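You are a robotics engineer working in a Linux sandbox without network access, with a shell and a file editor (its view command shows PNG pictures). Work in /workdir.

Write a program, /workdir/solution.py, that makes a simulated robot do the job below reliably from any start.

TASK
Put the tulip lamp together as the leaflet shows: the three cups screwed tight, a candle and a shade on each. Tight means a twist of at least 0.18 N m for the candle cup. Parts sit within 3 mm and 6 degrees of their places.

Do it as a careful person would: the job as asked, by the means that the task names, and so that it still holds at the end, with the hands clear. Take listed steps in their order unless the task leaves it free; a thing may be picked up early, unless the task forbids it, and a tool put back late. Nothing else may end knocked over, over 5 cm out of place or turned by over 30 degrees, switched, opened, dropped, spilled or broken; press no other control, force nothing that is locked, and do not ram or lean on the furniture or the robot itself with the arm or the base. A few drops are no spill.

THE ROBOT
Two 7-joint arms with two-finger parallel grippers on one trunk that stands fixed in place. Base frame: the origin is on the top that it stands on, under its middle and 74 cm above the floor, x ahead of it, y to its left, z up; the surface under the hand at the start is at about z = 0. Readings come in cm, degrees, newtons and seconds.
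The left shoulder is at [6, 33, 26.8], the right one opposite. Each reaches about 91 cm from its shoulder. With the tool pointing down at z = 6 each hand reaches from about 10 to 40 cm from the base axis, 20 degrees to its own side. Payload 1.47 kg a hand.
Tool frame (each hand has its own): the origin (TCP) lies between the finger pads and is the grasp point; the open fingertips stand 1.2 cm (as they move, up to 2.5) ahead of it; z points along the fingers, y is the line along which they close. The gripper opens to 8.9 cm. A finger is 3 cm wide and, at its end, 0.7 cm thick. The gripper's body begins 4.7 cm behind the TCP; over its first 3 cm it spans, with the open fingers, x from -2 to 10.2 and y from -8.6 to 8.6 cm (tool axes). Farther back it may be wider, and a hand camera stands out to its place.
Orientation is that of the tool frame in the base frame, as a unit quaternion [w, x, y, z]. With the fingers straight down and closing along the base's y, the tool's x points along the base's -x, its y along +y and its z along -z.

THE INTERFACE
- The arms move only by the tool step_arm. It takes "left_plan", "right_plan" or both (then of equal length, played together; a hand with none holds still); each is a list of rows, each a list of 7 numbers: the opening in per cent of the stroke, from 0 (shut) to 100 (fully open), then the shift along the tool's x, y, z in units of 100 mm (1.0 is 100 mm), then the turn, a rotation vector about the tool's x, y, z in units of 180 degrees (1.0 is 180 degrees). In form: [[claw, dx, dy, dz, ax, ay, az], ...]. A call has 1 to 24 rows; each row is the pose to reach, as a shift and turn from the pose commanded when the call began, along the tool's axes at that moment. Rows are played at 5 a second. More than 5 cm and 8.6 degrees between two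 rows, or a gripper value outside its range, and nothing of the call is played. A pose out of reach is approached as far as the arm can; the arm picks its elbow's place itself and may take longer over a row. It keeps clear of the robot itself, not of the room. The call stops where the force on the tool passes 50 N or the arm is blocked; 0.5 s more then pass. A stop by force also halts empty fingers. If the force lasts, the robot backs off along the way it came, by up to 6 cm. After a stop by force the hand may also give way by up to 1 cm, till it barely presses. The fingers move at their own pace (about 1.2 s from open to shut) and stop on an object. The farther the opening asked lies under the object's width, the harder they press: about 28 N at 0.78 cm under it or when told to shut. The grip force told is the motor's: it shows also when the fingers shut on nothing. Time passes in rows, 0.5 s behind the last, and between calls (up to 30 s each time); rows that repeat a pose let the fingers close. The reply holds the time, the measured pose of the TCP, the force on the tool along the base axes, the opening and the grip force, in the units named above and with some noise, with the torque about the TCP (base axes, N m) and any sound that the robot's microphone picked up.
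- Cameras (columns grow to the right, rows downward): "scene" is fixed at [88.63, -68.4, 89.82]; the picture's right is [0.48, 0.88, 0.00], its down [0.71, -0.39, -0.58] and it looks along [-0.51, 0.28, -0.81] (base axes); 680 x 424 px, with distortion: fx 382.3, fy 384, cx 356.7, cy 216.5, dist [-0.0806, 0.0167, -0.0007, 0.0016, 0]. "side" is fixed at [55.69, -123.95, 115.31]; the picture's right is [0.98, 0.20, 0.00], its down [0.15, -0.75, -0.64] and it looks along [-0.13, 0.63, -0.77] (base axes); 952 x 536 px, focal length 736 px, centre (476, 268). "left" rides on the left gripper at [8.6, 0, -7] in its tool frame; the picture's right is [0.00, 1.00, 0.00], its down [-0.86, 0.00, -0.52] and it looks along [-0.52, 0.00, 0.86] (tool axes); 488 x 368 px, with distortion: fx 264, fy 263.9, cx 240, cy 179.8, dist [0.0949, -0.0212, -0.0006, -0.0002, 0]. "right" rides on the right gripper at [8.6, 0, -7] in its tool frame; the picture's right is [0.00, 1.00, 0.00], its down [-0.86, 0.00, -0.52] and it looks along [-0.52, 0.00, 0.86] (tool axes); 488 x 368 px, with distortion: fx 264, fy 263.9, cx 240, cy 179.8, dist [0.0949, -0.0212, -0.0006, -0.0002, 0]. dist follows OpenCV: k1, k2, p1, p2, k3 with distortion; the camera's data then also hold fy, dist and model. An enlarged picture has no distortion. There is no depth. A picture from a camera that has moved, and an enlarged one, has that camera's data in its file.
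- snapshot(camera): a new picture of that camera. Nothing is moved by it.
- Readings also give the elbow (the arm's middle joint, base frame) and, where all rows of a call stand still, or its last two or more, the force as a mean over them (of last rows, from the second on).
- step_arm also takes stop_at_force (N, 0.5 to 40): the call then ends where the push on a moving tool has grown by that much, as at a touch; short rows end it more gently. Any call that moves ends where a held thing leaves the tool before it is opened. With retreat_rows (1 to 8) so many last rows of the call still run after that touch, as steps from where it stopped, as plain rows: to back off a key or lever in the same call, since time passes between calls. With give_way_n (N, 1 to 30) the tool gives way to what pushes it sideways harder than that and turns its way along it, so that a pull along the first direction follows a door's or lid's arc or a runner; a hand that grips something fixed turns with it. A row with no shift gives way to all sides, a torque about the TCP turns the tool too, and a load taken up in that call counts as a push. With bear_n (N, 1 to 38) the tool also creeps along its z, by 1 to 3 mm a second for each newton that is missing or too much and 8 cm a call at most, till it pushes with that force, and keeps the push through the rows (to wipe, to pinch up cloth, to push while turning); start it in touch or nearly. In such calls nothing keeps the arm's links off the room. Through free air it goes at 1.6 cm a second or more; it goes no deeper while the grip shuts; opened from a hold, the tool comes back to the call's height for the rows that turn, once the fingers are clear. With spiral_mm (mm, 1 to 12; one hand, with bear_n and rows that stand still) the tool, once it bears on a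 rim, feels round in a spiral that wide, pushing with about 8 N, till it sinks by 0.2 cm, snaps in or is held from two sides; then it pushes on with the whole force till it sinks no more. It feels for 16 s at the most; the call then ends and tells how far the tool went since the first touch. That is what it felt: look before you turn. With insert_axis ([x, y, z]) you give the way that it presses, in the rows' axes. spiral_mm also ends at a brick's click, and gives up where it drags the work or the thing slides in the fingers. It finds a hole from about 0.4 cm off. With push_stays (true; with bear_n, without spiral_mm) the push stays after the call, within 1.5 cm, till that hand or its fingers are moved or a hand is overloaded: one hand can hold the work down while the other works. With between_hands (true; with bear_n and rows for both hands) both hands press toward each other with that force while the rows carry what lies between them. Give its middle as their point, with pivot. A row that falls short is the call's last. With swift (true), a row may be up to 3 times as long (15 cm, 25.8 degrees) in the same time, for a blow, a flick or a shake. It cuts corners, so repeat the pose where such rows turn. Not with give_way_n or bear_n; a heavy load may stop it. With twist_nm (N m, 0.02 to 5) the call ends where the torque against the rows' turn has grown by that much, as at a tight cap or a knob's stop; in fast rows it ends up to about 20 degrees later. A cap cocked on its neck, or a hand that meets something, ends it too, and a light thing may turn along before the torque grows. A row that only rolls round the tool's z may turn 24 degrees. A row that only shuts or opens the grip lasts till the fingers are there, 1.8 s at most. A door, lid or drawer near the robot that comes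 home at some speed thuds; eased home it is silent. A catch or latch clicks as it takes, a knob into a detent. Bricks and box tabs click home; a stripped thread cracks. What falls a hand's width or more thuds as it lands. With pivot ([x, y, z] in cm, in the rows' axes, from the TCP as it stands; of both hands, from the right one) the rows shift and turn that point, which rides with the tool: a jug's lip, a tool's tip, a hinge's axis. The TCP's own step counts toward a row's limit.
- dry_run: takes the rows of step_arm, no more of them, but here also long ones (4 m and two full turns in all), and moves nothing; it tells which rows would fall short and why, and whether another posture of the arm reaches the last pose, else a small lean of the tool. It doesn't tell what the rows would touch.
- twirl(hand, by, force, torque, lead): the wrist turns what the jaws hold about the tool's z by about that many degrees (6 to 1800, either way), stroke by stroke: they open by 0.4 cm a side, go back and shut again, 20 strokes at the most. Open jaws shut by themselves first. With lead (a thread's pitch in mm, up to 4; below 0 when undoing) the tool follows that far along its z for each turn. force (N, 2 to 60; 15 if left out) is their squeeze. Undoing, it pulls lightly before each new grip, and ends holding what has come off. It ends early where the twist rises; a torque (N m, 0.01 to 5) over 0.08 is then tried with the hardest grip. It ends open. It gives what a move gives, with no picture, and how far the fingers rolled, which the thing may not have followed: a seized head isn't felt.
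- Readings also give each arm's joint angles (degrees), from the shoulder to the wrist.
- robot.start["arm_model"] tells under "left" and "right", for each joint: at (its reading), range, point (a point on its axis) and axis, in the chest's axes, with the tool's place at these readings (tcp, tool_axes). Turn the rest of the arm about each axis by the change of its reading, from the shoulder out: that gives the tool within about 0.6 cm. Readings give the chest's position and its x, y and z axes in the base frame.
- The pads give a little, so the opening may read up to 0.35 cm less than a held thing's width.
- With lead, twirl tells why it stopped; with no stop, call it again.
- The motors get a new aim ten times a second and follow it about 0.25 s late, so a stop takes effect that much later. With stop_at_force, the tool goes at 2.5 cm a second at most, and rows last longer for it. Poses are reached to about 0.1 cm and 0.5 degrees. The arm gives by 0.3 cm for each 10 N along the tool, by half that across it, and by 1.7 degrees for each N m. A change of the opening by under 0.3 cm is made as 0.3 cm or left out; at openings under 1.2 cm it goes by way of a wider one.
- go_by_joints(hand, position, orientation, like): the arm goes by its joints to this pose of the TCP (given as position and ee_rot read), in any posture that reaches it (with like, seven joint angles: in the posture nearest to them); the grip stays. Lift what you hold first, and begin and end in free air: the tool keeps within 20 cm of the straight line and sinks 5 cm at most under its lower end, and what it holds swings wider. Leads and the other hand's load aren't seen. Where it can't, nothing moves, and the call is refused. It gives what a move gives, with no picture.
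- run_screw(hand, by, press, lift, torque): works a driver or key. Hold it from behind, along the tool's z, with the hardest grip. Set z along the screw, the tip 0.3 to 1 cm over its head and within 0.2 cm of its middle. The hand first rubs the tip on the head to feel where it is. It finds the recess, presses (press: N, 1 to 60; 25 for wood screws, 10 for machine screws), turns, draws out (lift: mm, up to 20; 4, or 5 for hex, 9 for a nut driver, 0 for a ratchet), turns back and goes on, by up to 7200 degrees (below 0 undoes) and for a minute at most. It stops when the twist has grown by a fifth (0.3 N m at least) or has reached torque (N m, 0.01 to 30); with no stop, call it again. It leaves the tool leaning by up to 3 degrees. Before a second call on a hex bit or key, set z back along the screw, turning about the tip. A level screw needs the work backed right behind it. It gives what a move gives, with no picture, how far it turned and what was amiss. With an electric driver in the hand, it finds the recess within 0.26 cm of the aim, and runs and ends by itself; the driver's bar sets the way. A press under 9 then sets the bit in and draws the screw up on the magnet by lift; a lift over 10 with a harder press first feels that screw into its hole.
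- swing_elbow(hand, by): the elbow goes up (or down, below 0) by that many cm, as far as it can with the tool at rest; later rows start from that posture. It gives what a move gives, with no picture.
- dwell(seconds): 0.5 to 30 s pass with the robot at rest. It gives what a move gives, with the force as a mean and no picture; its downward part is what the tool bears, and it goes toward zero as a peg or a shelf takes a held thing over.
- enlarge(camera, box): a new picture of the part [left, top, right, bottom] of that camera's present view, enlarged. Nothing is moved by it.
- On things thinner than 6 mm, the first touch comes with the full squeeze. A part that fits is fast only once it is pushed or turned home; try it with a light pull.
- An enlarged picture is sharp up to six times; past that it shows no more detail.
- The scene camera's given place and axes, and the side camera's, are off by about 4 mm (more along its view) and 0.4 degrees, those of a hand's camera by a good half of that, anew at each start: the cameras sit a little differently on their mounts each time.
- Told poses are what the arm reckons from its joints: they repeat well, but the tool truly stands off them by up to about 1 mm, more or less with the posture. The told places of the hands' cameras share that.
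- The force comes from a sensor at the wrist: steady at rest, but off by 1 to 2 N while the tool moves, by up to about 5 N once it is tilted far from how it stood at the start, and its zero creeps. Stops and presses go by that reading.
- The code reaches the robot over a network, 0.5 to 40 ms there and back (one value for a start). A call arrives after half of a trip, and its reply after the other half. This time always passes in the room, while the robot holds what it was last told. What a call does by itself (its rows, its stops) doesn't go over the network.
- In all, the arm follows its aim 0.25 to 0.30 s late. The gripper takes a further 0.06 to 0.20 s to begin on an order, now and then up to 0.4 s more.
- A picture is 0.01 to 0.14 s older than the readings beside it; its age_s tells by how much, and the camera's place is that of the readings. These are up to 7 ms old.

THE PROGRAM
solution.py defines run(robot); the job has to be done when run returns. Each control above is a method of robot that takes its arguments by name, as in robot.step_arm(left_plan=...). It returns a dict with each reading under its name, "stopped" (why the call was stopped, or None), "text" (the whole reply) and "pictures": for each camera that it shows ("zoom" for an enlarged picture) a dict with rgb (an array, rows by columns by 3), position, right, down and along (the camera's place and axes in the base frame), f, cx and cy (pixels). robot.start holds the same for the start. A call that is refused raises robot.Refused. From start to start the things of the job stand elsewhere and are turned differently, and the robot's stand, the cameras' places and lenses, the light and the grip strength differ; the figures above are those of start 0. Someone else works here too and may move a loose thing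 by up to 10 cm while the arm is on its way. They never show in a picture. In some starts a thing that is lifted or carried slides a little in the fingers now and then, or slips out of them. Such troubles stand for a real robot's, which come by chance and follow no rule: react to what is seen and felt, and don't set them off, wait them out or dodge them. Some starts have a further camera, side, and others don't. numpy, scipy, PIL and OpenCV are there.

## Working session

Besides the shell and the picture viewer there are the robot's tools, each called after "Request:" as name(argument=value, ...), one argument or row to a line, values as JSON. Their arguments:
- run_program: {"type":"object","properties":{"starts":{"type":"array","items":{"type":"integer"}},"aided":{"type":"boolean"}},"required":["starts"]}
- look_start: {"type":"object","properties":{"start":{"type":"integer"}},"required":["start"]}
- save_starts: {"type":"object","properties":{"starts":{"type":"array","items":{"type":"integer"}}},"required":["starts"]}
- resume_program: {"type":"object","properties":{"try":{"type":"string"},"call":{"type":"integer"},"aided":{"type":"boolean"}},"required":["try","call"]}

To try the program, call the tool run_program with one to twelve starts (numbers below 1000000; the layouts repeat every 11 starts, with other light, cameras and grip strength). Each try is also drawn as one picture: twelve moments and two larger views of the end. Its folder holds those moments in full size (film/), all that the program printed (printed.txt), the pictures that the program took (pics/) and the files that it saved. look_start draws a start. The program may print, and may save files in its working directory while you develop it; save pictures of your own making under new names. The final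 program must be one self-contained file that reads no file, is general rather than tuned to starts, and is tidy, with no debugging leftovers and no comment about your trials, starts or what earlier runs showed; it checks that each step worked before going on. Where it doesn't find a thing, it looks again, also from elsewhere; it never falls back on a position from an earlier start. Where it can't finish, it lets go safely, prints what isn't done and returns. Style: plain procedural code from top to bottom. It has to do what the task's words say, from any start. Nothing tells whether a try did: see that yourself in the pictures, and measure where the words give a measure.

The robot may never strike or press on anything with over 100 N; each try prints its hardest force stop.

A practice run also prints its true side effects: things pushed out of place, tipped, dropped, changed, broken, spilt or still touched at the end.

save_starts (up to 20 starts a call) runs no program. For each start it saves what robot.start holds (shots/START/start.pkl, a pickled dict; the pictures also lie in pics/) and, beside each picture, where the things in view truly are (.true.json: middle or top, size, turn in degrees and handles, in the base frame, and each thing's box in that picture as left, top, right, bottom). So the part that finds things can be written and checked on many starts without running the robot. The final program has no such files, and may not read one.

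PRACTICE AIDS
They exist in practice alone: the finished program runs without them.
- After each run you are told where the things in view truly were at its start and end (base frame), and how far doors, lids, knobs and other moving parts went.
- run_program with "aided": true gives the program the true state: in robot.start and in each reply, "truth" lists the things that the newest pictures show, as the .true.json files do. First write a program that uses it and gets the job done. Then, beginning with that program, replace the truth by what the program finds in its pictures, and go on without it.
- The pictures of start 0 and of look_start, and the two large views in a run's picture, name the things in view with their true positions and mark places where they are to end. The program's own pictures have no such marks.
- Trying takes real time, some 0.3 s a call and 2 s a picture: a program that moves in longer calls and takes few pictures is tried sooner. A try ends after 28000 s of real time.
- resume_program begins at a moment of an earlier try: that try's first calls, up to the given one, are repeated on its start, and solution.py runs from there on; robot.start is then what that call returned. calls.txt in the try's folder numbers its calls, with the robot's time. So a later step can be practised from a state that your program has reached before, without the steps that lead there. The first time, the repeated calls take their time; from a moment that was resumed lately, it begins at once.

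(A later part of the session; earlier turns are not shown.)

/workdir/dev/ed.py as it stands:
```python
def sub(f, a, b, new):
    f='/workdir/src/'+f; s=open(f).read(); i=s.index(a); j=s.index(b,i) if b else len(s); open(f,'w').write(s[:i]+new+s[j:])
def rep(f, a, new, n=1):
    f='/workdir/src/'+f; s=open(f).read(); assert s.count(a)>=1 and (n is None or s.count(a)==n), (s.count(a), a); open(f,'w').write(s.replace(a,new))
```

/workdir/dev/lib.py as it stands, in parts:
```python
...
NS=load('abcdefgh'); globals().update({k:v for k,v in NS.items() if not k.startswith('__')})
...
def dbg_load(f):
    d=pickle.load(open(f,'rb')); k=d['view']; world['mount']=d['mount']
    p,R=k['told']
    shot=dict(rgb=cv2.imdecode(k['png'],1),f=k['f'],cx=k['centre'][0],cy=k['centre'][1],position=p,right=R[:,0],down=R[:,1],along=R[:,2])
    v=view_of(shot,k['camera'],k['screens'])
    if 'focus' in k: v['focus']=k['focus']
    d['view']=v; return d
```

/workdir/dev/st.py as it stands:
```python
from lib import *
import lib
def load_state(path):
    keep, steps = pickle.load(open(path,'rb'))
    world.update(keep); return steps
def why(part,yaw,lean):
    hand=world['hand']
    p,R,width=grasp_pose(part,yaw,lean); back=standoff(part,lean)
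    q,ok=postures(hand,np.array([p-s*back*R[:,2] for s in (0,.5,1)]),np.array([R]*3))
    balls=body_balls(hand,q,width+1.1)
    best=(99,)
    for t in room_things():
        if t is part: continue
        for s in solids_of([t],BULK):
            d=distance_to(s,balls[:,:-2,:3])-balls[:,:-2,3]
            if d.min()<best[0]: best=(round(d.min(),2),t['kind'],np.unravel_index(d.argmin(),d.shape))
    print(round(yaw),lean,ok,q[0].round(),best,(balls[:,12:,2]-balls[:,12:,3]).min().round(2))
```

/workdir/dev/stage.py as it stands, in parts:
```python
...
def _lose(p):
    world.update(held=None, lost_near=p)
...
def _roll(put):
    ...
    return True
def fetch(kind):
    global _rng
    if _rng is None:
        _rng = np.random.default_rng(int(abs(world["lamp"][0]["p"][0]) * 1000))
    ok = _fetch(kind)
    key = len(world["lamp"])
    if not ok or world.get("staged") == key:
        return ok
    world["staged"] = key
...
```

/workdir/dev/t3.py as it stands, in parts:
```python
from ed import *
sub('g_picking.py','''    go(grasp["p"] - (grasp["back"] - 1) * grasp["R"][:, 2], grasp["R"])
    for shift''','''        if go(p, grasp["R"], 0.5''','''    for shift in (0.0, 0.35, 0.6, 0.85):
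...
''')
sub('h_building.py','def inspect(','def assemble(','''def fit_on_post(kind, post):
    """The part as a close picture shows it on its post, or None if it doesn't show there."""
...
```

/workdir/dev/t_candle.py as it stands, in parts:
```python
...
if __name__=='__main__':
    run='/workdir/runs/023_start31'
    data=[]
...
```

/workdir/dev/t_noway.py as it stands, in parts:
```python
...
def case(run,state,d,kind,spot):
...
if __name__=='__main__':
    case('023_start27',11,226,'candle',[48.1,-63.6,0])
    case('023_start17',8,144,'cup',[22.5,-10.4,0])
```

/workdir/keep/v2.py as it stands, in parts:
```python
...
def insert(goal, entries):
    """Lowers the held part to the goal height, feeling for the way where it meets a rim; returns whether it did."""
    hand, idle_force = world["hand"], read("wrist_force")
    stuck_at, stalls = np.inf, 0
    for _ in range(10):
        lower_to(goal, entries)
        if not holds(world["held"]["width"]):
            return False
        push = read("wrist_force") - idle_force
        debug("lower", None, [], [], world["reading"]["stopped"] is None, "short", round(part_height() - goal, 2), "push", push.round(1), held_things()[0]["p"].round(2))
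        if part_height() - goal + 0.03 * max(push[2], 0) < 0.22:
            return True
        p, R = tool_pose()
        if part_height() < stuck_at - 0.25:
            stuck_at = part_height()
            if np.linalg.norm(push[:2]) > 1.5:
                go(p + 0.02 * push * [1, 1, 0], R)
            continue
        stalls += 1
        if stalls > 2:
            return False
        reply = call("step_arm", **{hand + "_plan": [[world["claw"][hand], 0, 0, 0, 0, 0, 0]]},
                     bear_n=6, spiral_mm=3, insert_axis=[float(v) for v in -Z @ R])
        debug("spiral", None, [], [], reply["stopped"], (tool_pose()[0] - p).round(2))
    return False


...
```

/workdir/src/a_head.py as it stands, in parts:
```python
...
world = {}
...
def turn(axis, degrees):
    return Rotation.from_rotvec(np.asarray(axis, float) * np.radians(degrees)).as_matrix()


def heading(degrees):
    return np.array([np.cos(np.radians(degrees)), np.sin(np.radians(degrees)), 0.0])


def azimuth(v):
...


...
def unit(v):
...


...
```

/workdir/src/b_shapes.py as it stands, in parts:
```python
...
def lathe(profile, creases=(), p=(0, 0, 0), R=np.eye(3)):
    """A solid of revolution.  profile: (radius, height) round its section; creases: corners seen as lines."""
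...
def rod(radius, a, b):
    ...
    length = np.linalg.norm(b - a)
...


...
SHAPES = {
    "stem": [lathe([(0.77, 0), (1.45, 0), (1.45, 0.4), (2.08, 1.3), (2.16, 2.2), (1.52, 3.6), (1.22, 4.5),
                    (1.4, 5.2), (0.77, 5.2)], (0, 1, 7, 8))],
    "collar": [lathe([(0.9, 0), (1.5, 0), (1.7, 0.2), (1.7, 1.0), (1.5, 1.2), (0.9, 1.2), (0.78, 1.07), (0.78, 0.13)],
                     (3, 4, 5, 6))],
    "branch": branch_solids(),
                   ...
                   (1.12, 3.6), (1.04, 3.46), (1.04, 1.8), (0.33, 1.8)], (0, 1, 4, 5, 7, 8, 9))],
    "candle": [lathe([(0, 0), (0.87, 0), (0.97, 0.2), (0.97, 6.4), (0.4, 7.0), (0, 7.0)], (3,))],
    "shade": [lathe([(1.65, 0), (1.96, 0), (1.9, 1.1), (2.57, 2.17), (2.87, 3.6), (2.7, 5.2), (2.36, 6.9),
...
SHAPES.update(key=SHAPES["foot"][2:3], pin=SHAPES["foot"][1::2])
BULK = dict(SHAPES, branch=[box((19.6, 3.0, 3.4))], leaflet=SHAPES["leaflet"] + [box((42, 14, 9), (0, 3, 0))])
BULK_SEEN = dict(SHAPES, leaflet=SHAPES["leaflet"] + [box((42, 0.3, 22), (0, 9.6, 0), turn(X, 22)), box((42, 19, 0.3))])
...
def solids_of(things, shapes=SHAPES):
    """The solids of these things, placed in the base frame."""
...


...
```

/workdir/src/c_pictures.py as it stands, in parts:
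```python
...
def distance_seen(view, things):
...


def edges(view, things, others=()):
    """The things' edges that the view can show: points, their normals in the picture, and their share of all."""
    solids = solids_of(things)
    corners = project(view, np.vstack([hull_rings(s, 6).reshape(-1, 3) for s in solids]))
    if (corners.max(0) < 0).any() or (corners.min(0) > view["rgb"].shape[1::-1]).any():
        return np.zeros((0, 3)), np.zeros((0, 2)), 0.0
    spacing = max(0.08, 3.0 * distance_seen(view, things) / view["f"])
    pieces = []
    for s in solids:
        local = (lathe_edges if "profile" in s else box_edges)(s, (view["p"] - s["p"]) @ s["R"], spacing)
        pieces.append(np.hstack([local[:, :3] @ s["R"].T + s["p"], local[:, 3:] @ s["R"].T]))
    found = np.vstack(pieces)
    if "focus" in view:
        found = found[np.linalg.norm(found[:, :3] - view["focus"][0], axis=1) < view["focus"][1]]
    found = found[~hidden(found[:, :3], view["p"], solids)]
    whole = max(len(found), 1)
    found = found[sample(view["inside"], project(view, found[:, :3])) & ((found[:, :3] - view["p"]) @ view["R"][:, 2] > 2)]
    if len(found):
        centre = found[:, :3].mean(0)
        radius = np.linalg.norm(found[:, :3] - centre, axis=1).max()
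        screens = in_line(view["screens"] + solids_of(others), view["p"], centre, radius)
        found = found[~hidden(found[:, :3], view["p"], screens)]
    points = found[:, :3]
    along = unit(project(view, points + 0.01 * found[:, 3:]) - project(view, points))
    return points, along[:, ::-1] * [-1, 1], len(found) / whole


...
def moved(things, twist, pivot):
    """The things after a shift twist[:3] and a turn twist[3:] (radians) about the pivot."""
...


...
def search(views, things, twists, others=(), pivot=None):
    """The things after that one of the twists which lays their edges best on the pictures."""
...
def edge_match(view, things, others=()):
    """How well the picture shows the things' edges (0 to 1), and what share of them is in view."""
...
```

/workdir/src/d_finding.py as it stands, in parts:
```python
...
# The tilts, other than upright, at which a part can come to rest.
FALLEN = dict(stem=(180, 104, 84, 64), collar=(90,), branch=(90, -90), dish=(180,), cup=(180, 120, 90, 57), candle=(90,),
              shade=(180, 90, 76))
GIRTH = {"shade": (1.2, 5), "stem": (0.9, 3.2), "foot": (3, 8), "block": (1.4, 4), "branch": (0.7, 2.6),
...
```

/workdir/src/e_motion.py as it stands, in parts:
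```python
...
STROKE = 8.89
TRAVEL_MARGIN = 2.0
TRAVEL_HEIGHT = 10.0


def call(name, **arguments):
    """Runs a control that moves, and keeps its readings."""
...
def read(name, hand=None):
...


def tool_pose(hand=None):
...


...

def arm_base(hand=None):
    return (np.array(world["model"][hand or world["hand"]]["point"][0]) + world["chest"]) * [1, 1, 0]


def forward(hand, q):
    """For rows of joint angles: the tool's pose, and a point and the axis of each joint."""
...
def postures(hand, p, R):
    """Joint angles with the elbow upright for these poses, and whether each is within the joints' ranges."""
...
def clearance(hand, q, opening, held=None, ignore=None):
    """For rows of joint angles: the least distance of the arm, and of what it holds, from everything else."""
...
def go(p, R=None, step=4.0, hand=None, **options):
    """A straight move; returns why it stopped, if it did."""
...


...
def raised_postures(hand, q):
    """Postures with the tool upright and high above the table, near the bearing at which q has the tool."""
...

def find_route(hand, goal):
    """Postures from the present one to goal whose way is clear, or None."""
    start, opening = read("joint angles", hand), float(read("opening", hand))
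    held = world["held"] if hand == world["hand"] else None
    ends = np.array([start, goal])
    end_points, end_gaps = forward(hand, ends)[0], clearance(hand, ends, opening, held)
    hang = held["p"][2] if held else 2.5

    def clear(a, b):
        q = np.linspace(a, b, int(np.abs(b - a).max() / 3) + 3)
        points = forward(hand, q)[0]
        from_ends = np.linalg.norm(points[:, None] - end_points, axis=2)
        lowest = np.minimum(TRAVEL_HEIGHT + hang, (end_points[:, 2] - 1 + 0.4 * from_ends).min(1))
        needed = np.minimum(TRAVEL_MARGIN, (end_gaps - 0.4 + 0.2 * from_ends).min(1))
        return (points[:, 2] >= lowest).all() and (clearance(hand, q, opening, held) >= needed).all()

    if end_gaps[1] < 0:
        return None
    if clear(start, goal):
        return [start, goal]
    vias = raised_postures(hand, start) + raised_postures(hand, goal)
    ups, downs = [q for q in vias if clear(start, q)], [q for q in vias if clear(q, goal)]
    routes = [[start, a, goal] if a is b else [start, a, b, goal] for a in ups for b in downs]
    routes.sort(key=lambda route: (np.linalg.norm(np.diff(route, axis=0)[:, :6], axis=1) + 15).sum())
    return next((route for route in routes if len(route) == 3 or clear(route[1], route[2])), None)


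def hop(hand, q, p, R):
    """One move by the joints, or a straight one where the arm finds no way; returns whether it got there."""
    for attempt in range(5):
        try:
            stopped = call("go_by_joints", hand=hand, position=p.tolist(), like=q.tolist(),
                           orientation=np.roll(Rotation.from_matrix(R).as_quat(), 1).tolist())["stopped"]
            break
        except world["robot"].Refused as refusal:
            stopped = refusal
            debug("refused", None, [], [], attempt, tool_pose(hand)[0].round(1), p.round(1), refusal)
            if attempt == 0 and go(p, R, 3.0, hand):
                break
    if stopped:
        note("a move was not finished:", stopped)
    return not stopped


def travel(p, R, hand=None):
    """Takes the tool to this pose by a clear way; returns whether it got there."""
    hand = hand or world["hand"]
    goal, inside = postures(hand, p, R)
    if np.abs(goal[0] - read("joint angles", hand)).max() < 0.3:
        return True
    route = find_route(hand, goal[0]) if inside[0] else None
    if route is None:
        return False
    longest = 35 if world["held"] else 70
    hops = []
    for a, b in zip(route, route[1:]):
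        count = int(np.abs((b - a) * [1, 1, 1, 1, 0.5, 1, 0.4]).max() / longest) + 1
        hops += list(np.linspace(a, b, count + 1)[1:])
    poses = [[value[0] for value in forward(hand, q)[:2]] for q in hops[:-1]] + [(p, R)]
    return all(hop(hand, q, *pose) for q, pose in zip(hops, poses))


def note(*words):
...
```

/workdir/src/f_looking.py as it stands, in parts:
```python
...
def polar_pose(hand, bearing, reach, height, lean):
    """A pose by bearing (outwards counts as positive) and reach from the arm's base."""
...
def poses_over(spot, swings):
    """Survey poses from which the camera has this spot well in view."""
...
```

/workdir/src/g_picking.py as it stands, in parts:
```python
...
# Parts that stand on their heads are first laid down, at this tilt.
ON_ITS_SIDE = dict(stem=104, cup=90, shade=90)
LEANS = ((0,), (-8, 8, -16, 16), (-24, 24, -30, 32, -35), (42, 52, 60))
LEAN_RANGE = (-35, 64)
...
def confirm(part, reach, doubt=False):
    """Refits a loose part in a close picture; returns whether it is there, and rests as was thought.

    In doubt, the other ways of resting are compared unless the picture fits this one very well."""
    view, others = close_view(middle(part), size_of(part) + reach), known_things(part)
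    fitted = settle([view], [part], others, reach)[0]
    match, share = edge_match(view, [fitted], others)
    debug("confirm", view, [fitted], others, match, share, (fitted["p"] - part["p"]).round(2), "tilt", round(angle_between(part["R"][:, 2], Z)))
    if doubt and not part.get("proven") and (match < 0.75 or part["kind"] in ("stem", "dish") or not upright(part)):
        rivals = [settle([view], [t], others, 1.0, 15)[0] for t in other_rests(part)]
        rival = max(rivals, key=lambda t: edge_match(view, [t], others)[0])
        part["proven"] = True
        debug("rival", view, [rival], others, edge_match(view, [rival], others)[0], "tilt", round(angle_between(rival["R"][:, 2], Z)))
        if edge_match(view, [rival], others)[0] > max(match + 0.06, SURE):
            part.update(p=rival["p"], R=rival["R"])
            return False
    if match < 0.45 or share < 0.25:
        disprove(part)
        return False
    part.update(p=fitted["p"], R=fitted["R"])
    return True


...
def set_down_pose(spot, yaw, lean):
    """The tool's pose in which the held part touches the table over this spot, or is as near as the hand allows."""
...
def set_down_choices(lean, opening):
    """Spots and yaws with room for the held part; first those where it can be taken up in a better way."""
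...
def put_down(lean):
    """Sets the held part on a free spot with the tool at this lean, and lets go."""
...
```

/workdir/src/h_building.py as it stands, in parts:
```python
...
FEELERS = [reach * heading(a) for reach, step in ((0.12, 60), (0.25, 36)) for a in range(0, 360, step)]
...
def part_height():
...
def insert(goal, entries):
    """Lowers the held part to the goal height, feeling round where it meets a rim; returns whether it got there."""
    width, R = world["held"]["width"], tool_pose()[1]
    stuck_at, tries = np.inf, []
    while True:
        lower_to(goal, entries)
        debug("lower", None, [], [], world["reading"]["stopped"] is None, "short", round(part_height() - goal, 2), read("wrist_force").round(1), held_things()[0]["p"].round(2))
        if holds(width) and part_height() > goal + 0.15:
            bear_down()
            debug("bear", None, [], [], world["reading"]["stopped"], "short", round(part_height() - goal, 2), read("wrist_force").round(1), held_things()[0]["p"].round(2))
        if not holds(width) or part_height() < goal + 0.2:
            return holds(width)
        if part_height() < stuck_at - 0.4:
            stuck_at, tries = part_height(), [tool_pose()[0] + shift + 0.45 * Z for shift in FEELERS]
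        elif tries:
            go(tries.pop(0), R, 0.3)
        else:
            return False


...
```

```bash
cd /workdir/dev; python - <<'EOF'
from ed import *
rep('b_shapes.py','''    "candle": [lathe([(0, 0), (0.87, 0), (0.97, 0.2), (0.97, 6.4), (0.4, 7.0), (0, 7.0)], (3,))],''',
'''    "candle": [lathe([(0, 0), (0.85, 0), (0.965, 0.18), (0.965, 6.38), (0.38, 7.0), (0, 7.0)], (3,))],''')
rep('b_shapes.py','''BULK = dict(''','''# From close by, a candle also shows the rims of its ends and its wick.
CLOSE_UP = dict(SHAPES, candle=[dict(SHAPES["candle"][0], creases=(1, 3, 4)), rod(0.06, (0, 0, 7), (0, 0, 7.7))])
BULK = dict(''')
rep('c_pictures.py','''    solids = solids_of(things)
    corners =''','''    per_cm = view["f"] / distance_seen(view, things)
    solids = solids_of(things, CLOSE_UP if per_cm > 24 else SHAPES)
    corners =''')
rep('c_pictures.py','''    spacing = max(0.08, 3.0 * distance_seen(view, things) / view["f"])''','''    spacing = max(0.08, 3.0 / per_cm)''')
rep('d_finding.py','''FALLEN = dict(stem=(180, 104, 84, 64), collar=(90,), branch=(90, -90), dish=(180,), cup=(180, 120, 90, 57), candle=(90,),
              shade=(180, 90, 76))''','''FALLEN = dict(stem=(180, 104, 84, 64), collar=(90,), branch=(90, -90), dish=(180,), cup=(180, 120, 90, 57),
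              candle=(180, 90), shade=(180, 90, 76))''')
rep('g_picking.py','ON_ITS_SIDE = dict(stem=104, cup=90, shade=90)','ON_ITS_SIDE = dict(stem=104, cup=90, candle=90, shade=90)')
rep('g_picking.py','''part["kind"] in ("stem", "dish") or''','''part["kind"] in ALIKE_AT_BOTH_ENDS or''')
rep('g_picking.py','''        part["proven"] = True
''','''        part["proven"] = part["kind"] != "candle"
''')
rep('g_picking.py','''LEANS = (''','''ALIKE_AT_BOTH_ENDS = ("stem", "dish", "candle")
LEANS = (''')
rep('e_motion.py','''def travel(p, R, hand=None):''','''def back_out(hand):
    """Draws a hand that is hemmed in straight up or back, whichever has more room; returns whether it moved."""
    (p, R), opening = tool_pose(hand), float(read("opening", hand))
    ways = []
    for shift in (10 * Z, 7 * Z - 5 * R[:, 2], -8 * R[:, 2]):
        q, inside = postures(hand, p + np.outer(np.linspace(0, 1, 8), shift), np.array([R] * 8))
        gaps = clearance(hand, q, opening, held_by(hand))
        if gaps[0] < 2 * TRAVEL_MARGIN and inside.all() and gaps.min() > gaps[0] - 0.4 and gaps[-1] > gaps[0]:
            ways.append((gaps[-1], shift))
    return bool(ways) and not go(p + max(ways, key=lambda way: way[0])[1], R, 1.0, hand, stop_at_force=10)


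def travel(p, R, hand=None):''')
rep('e_motion.py','''    route = find_route(hand, goal[0]) if inside[0] else None
    if route is None:
        return False
''','''    if not inside[0]:
        return False
    route = find_route(hand, goal[0])
    if route is None and back_out(hand):
        route = find_route(hand, goal[0])
    if route is None:
        return False
''')
rep('e_motion.py','''    held = world["held"] if hand == world["hand"] else None
''','''    held = held_by(hand)
''')
rep('e_motion.py','''def arm_base(hand=None):''','''def held_by(hand):
    return world["held"] if hand == world["hand"] else None


def arm_base(hand=None):''')
rep('h_building.py','''            stuck_at, tries = part_height(), [tool_pose()[0] + shift + 0.45 * Z for shift in FEELERS]
''','''            stuck_at = part_height()
            on_rim = min(abs(stuck_at - entry) for entry in entries) < 0.7 and stuck_at > goal + 0.45
            tries = [tool_pose()[0] + shift + 0.45 * Z for shift in (FEELERS if on_rim else FEELERS[:6:2])]
''')
rep('h_building.py','''            go(tries.pop(0), R, 0.3)
        else:
            return False
''','''            go(tries.pop(0), R, 0.3)
        else:
            return part_height() < goal + 0.45
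''')
EOF
cat > t_noway2.py <<'EOF'
from t_noway import *
import lib
def fake_go(p,R,step,hand,**k):
    print('go',(p-tool_pose(hand)[0]).round(1))
    world['reading'][hand+'_position']=p; world['reading'][hand+'_joint angles']=postures(hand,p,R)[0][0]
NS['go']=fake_go
import io,contextlib
for a in (('023_start27',11,226,'candle',[48.1,-63.6,0]),('023_start17',8,144,'cup',[22.5,-10.4,0])):
    with contextlib.redirect_stdout(io.StringIO()): s,g=case(*a)
    print(back_out('right')); r=find_route('right',g); print(None if r is None else np.round(r))
EOF
python t_noway2.py
python - <<'EOF'
from lib import *
import re
for run in ('023_start31','023_start27','022_start24'):
  for l in open(f'/workdir/runs/{run}/log.txt'):
    m=re.search(r'\[(\d+)\] (confirm|held|seat) candle (\S+)',l)
    if m and int(m[1])<200:
        d=dbg_load(f'/workdir/runs/{run}/d{int(m[1]):03d}.pkl'); v=d['view']
        print(m[2],m[3],round(v['f']/distance_seen(v,d['things'])),round(edge_match(v,d['things'],d['others'])[0],2),end=' | ')
EOF
```

```text
go [ 0.  0. 10.]
True
[[ -15.   -8.    0.  153. -106.   47.  142.]
 [ -36.   15.    0.  113.   -0.   53.   -0.]]
False
None
confirm 0.96 34 0.91 | confirm 0.87 37 0.86 | confirm 0.97 34 0.88 | confirm 0.89 37 0.88 | held 0.8 35 0.8 | seat 0.92 32 0.84 | confirm 0.84 34 0.83 | confirm 0.85 37 0.81 | held 0.78 35 0.79 | confirm 0.94 34 0.89 | confirm 0.88 37 0.86 | confirm 0.93 34 0.89 | confirm 0.87 37 0.85 | held 0.84 35 0.84 | seat 0.94 31 0.87 | confirm 0.87 34 0.89 | confirm 0.86 34 0.7 | confirm 0.84 37 0.7 | held 0.87 35 0.69 | confirm 0.78 34 0.64 | confirm 0.73 37 0.63 | confirm 0.78 34 0.64 | confirm 0.69 37 0.59 | held 0.81 35 0.68 | confirm 0.94 34 0.88 | confirm 0.89 37 0.86 | confirm 0.94 34 0.88 | confirm 0.84 37 0.83 | held 0.81 34 0.83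 | confirm 0.94 32 0.87 | confirm 0.76 34 0.73 | confirm 0.9 32 0.85 | confirm 0.73 34 0.74 | held 0.8 32 0.78 | seat 0.87 30 0.79 | confirm 0.86 32 0.81 | confirm 0.75 34 0.78 | confirm 0.93 32 0.91 | confirm 0.82 34 0.81 | held 0.88 32 0.86 | confirm 0.92 32 0.87 | confirm 0.79 34 0.8 | held 0.81 32 0.8 | seat 0.89 30 0.83 | confirm 0.9 32 0.87 | confirm 0.9 34 0.86 | held 0.3 33 0.26 | confirm 0.92 32 0.91 | confirm 0.88 34 0.86 | held 0.8 32 0.78 | confirm 0.85 32 0.81 | confirm 0.76 34 0.78 | held 0.84 32 0.83 | seat 0.9 30 0.82 | 
```

```bash
cd /workdir/dev; cat > t_noway3.py <<'EOF'
from t_noway import *
import io,contextlib
with contextlib.redirect_stdout(io.StringIO()): s,g=case('023_start17',8,144,'cup',[22.5,-10.4,0])
p,R=tool_pose(); hand='right'
for shift in (10 * Z, 7 * Z - 5 * R[:, 2], -8 * R[:, 2], 10*Z+3*unit((p-arm_base())*[1,1,0])):
    q, inside = postures(hand, p + np.outer(np.linspace(0, 1, 8), shift), np.array([R] * 8))
    print(inside, clearance(hand, q, 5.0).round(1), q[[0,-1]].round(0))
print(world['model']['right']['range'])
print([(t['kind'],t['p'].round(1)) for t in world['loose']])
EOF
python t_noway3.py
```

```text
[ True  True  True  True  True  True  True  True] [0.5 0.6 0.6 0.5 0.5 0.4 0.4 0.3] [[108.   1.   0. 161. -57.  66. 161.]
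 [112. -22.   0. 161. -49.  81. 144.]]
[ True  True  True  True  True  True  True  True] [0.5 0.5 0.3 0.5 0.5 0.6 0.5 0.5] [[108.   1.   0. 161. -57.  66. 161.]
 [120. -16.   0. 156. -43.  84. 148.]]
[ True  True  True  True  True  True  True  True] [ 0.5  0.1 -0.7 -0.9 -0.9 -0.8 -0.4  0.1] [[108.   1.   0. 161. -57.  66. 161.]
 [122.  -3.   0. 154. -43.  77. 157.]]
[ True  True  True  True  True  True  True  True] [ 0.5  0.2 -0.2 -0.7 -1.2 -1.7 -2.1 -2.5] [[108.   1.   0. 161. -57.  66. 161.]
 [107. -17.   0. 157. -52.  78. 143.]]
[[-175.0, 175.0], [-116.0, 118.0], [-175.0, 175.0], [-3.0, 181.0], [-175.0, 175.0], [-95.0, 178.0], [-175.0, 175.0]]
[('shade', array([ 36.2, -48.3,   0. ])), ('shade', array([ 51.3, -35.4,   0. ])), ('shade', array([ 52. , -66.3,   0. ])), ('block', array([ 46.7, -44.6,   0. ])), ('candle', array([ 52.4, -56.3,   0. ])), ('candle', array([ 21.1, -37.6,   0. ])), ('candle', array([ 57.5, -59.1,   0. ])), ('cup', array([ 22.5, -10.4,  -0. ]))]
```

```bash
cd /workdir/dev; python - <<'EOF'
from ed import *
sub('e_motion.py','def back_out(hand):','def travel(p, R','')
rep('e_motion.py','''    if not inside[0]:
        return False
    route = find_route(hand, goal[0])
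    if route is None and back_out(hand):
        route = find_route(hand, goal[0])
''','''    route = find_route(hand, goal[0]) if inside[0] else None
''')
rep('e_motion.py','''def held_by(hand):
    return world["held"] if hand == world["hand"] else None


''','')
sub('e_motion.py','def find_route(hand, goal):','def hop(','''def find_route(hand, goal):
    """Postures from the present one to goal whose way is clear, or None."""
    start, opening = read("joint angles", hand), float(read("opening", hand))
    held = world["held"] if hand == world["hand"] else None
    ends = np.array([start, goal])
    end_points, end_gaps = forward(hand, ends)[0], clearance(hand, ends, opening, held)
    hang = held["p"][2] if held else 2.5
    low, high = np.array(world["model"][hand]["range"]).T

    def clear(a, b, widening=0.2):
        q = np.linspace(a, b, int(np.abs(b - a).max() / 3) + 3)
        points = forward(hand, q)[0]
        from_ends = np.linalg.norm(points[:, None] - end_points, axis=2)
        lowest = np.minimum(TRAVEL_HEIGHT + hang, (end_points[:, 2] - 1 + 0.4 * from_ends).min(1))
        needed = np.minimum(TRAVEL_MARGIN, (end_gaps - 0.4 + widening * from_ends).min(1))
        return (points[:, 2] >= lowest).all() and (clearance(hand, q, opening, held) >= needed).all()

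    def joined(a, b):
        if clear(a, b):
            return [a, b]
        vias = raised_postures(hand, a) + raised_postures(hand, b)
        ups, downs = [q for q in vias if clear(a, q)], [q for q in vias if clear(q, b)]
        routes = [[a, up, b] if up is down else [a, up, down, b] for up in ups for down in downs]
        routes.sort(key=lambda route: (np.linalg.norm(np.diff(route, axis=0)[:, :6], axis=1) + 15).sum())
        return next((route for route in routes if len(route) == 3 or clear(route[1], route[2])), None)

    def roomier(q):
        near = np.clip(q + SIDESTEPS, low + 3, high - 3)
        worth = np.minimum(clearance(hand, near, opening, held), 5) + 0.15 * forward(hand, near)[0][:, 2]
        return [other for other in near[np.argsort(-worth)[:60]] if clear(q, other, 0.06)][:1]

    way_out, way_in = [start], [goal]
    for _ in range(4 * (end_gaps[1] >= 0)):
        between = joined(way_out[-1], way_in[0])
        if between:
            return way_out[:-1] + between + way_in[1:]
        way_out, way_in = way_out + roomier(way_out[-1]), roomier(way_in[0]) + way_in
    return None


''')
rep('e_motion.py','''TRAVEL_HEIGHT = 10.0
''','''TRAVEL_HEIGHT = 10.0
# Small changes of the joint angles, with which an arm that is hemmed in looks for a way out.
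SIDESTEPS = np.random.default_rng(0).normal(size=(400, 7)) * [7, 7, 0, 7, 9, 9, 9]
''')
EOF
cat > t_noway2.py <<'EOF'
from t_noway import *
import io,contextlib
for a in (('023_start27',11,226,'candle',[48.1,-63.6,0]),('023_start17',8,144,'cup',[22.5,-10.4,0])):
    with contextlib.redirect_stdout(io.StringIO()): s,g=case(*a)
    t=time.time(); r=find_route('right',g); print(time.time()-t); print(None if r is None else np.round(r))
    if r: print(forward('right',np.array(r))[0].round(1), clearance('right',np.array(r),5.).round(1))
EOF
python t_noway2.py; cat mc.py
```

```text
0.9179074764251709
[[ -13.   12.    0.  149. -117.   54.  162.]
 [ -22.   -2.    0.  153. -120.   69.  169.]
 [ -39.    1.    0.   96.   11.   50.    9.]
 [ -36.   15.    0.  113.   -0.   53.   -0.]]
[[ 44.6 -55.9   6.9]
 [ 40.5 -66.1  21.2]
 [ 54.9 -69.1  43.2]
 [ 48.1 -63.6  14.5]] [ 0.3  5.9 15.   5.5]
1.3047962188720703
[[108.   1.   0. 161. -57.  66. 161.]
 [111.  -6.   0. 167. -61.  84. 159.]
 [ 54. -70.   0. 168.  -0.  82.   9.]
 [ 51. -41.   0. 147.  11.  40.   9.]
 [ 54. -27.   0. 164.  -0.  43.   0.]]
[[ 15.4  -9.6   6.6]
 [ 20.7 -13.1  13.4]
 [ 16.1 -19.3  20. ]
 [ 29.7  -0.8  33.7]
 [ 22.5 -10.4  10.8]] [ 0.5  3.8  4.8 11.7  4.7]
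from st import *
import copy, multiprocessing as mp
rng=None
def trial(args):
    path,seed=args
    rng=np.random.default_rng(seed)
    steps=load_state(path)
    if not steps: return None
    kind=steps[0][0]
    world['held']=None
    g=best_grasp([t for t in world['loose'] if t['kind']==kind])
    if g is None: return (path,seed,kind,'nograsp0',[],None)
    src=g['part']; forget(src)
    for _ in range(50):
        tilt=rng.choice(FALLEN[kind]); yaw=rng.uniform(0,360)
        if kind=='branch': yaw=azimuth(src['R'][:,0])+rng.normal()*20
        t=resting(kind,middle(src)+rng.uniform(0,5)*heading(rng.uniform(0,360)),yaw,tilt)
        pts=np.vstack([hull_rings(s,12).reshape(-1,3) for s in solids_of([t])])
        if min(distance_to(s,pts).min() for s in solids_of(room_things()))>0.05: break
    else: return None
    world['loose'].append(t); hist=[]; t0=time.time(); where=(middle(t).round(1),int(tilt),round(level_distance(middle(t),arm_base()),1),round(skew_of(t,azimuth(middle(t)-arm_base()))))
    for n in range(6):
        g=best_grasp([t]); 
        if g is None:
            g=best_grasp(in_the_way([t]))
            if g is None: return (path,seed,kind,'nograsp',hist,where)
            hist.append('move '+g['part']['kind'])
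        if g['direct'] and g['part'] is t: return (path,seed,kind,'ok',hist,where,time.time()-t0)
        part=g['part']; forget(part); p,R=g['p'],g['R']
        sk=skew_of(part,g['yaw']); sw=-sk if abs(sk)<60 else np.sign(sk)*90-sk
        pp=moved([part],np.r_[0,0,0,np.radians(sw)*Z],middle(part))[0]
        w=span(part['kind'],sk+sw) if abs(sk)>5 else g['width']
        world['held']=dict(thing(part['kind'],(pp['p']-p)@R,R.T@pp['R']),width=w)
        ch=next(set_down_choices(g['put_lean'],min(w+1.4,STROKE)),None)
        hist.append((round(angle_between(part['R'][:,2],Z)),round(sk),g['lean'],round(float(g['put_lean']))))
        if ch is None: return (path,seed,kind,'nospot',hist,where)
        new=released(*set_down_pose(*ch,g['put_lean'])); world['held']=None; world['loose'].append(new)
        if part is t: t=new
    return (path,seed,kind,'loop',hist,where)
if __name__=='__main__':
    n=int(sys.argv[1])
    paths=sorted(glob.glob('/workdir/runs/020_start*/state*.pkl'))
    jobs=[(p,i*1000+j) for j,p in enumerate(paths) for i in range(n)]
    with mp.Pool(os.cpu_count()) as P: res=[r for r in P.map(trial,jobs,4) if r]
    import collections
    print(collections.Counter((r[2],r[3]) for r in res).most_common())
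    print('steps',collections.Counter((r[2],len(r[4])) for r in res if r[3]=='ok'))
    print('max time',max(r[6] for r in res if r[3]=='ok'))
    for r in res:
        if r[3]!='ok': print(r[0][-20:],*r[1:])
```

```bash
cd /workdir/dev; python - <<'EOF'
s=open('mc.py').read()
s=s.replace("def trial(args):",'''def put(p,R,opening):
    hand=world['hand']; q,ok=postures(hand,p,R)
    world['reading'].update({hand+'_joint angles':q[0],hand+'_opening':opening,hand+'_position':p,hand+'_ee_rot':np.roll(Rotation.from_matrix(R).as_quat(),1)})
def route(p,R):
    q,ok=postures(world['hand'],p,R)
    return ok[0] and find_route(world['hand'],q[0]) is not None
def trial(args):''')
s=s.replace("""        if g['direct'] and""","""        world['reading'][world['hand']+'_opening']=g['opening']
        if not route(g['p']-g['back']*g['R'][:,2],g['R']): return (path,seed,kind,'noway_in',hist+[g['lean']],where)
        if g['direct'] and""")
s=s.replace("""        ch=next(set_down_choices(g['put_lean'],min(w+1.4,STROKE)),None)
""","""        put(g['p']-g['back']*g['R'][:,2],g['R'],w); fails=0
        for ch in set_down_choices(g['put_lean'],min(w+1.4,STROKE)):
            pp_,RR=set_down_pose(*ch,g['put_lean'])
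            if route(pp_+6*Z,RR): break
            fails+=1
            if fails>4: return (path,seed,kind,'noway_carry',hist+[g['lean']],where)
        else: ch=None
""")
s=s.replace("world['held']=None; world['loose'].append(new)","world['held']=None; world['loose'].append(new); put(pp_-7*RR[:,2],RR,min(w+1.4,STROKE))")
s=s.replace("    world['loose'].append(t); hist","    put(*polar_pose(world['hand'],*poses_over(t['p'],(15,))[0]),STROKE)\n    world['loose'].append(t); hist")
open('mc.py','w').write(s)
EOF
time python mc.py 3
```

```text
[(('dish', 'ok'), 81), (('candle', 'ok'), 81), (('cup', 'ok'), 78), (('shade', 'ok'), 70), (('stem', 'ok'), 30), (('collar', 'ok'), 30), (('branch', 'ok'), 29), (('cup', 'nograsp'), 2), (('shade', 'nograsp'), 2), (('cup', 'noway_in'), 1), (('branch', 'nograsp'), 1)]
steps Counter({('dish', 1): 79, ('candle', 2): 62, ('cup', 2): 52, ('shade', 1): 37, ('shade', 2): 33, ('collar', 1): 24, ('cup', 1): 23, ('stem', 2): 18, ('candle', 1): 18, ('branch', 1): 15, ('branch', 2): 14, ('stem', 1): 12, ('collar', 2): 6, ('cup', 3): 3, ('dish', 2): 2, ('candle', 3): 1})
max time 7.755519151687622
_start27/state08.pkl 2053 cup noway_in [(180, 0, -35, 55), -16] (array([ 26.4, -22.4,   1.8]), 180, np.float64(23.0), 0)
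_start30/state08.pkl 2095 cup nograsp [] (array([ 12.2, -27.8,   1.8]), 180, np.float64(8.1), 0)
_start31/state02.pkl 1104 branch nograsp [] (array([ 40.6, -20.9,   1.5]), -90, np.float64(36.6), 30)
_start37/state08.pkl 2128 cup nograsp [] (array([13.5, 28.1,  2.1]), 90, np.float64(9.0), -83)
_start37/state13.pkl 133 shade nograsp [] (array([  1.8, -10.8,   2.9]), 90, np.float64(44.0), 10)
_start37/state13.pkl 1133 shade nograsp [] (array([  0. , -12.3,   3. ]), 76, np.float64(45.7), 7)
real	8m56.208s
user	17m31.904s
sys	0m1.841s
```

```bash
cd /workdir/dev; cat > stage2.py <<'EOF'
# ---- development only: a wrong belief about the lamp, forced take-offs, candles on their heads
_fetch2, _secure2 = fetch, secure
_rng2 = None
def fetch(kind):
    global _rng2
    if _rng2 is None:
        _rng2 = np.random.default_rng(int(abs(world["lamp"][0]["p"][1]) * 1000))
    key = len(world["lamp"])
    first = world.get("staged2") != key
    world["staged2"] = key
    ok = _fetch2(kind)
    if ok and first and kind == "candle" and key != 11:
        put_down(0)
        if world["lost_near"] is None and _roll(-30):
            t = world["loose"][-1]
            if key == 10:
                t.update(p=t["p"] + 7 * t["R"][:, 2], R=t["R"] @ turn(X, 180), proven=True)
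                note("STAGE candle flipped in belief")
            else:
                world["loose"].pop(); _lose(t["p"])
        return _fetch2(kind)
    if ok and first and _rng2.random() < (0.6 if key < 5 else 0.25):
        shift = _rng2.uniform(1.5, 10 if key < 10 else 4) * heading(_rng2.uniform(0, 360))
        swing = _rng2.choice([0, 1]) * _rng2.uniform(-25, 25) * (key < 10)
        note("STAGE lamp was at", world["lamp"][0]["p"].round(2), round(azimuth(world["lamp"][0]["R"][:, 0]), 1), "belief moved by", shift.round(1), round(swing))
        world["lamp"] = moved(world["lamp"], np.r_[shift, np.radians(swing) * Z], world["lamp"][0]["p"])
    return ok
def secure(kind, post, slack):
    key = len(world["lamp"])
    if kind != "cup" and world.get("staged3") != key and _rng2.random() < 0.35:
        note("STAGE take off"); slack = -1
    world["staged3"] = key
    return _secure2(kind, post, slack)
EOF
python - <<'EOF'
s=open('stage.py').read()
open('stage_tools.py','w').write(s[:s.index('def fetch(kind):')])
EOF
cd /workdir; sh dev/build.sh "dev/stage_tools.py dev/stage2.py"; cat dev/build.sh
```

```text
1997 solution.py
cd /workdir; (for f in src/*.py; do cat $f; echo; echo; done; cat dev/dbg.py $1; echo "RESUME = r'''"; cat dev/resume.py; echo "'''") > solution.py; python -c "import solution"; wc -l solution.py
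```

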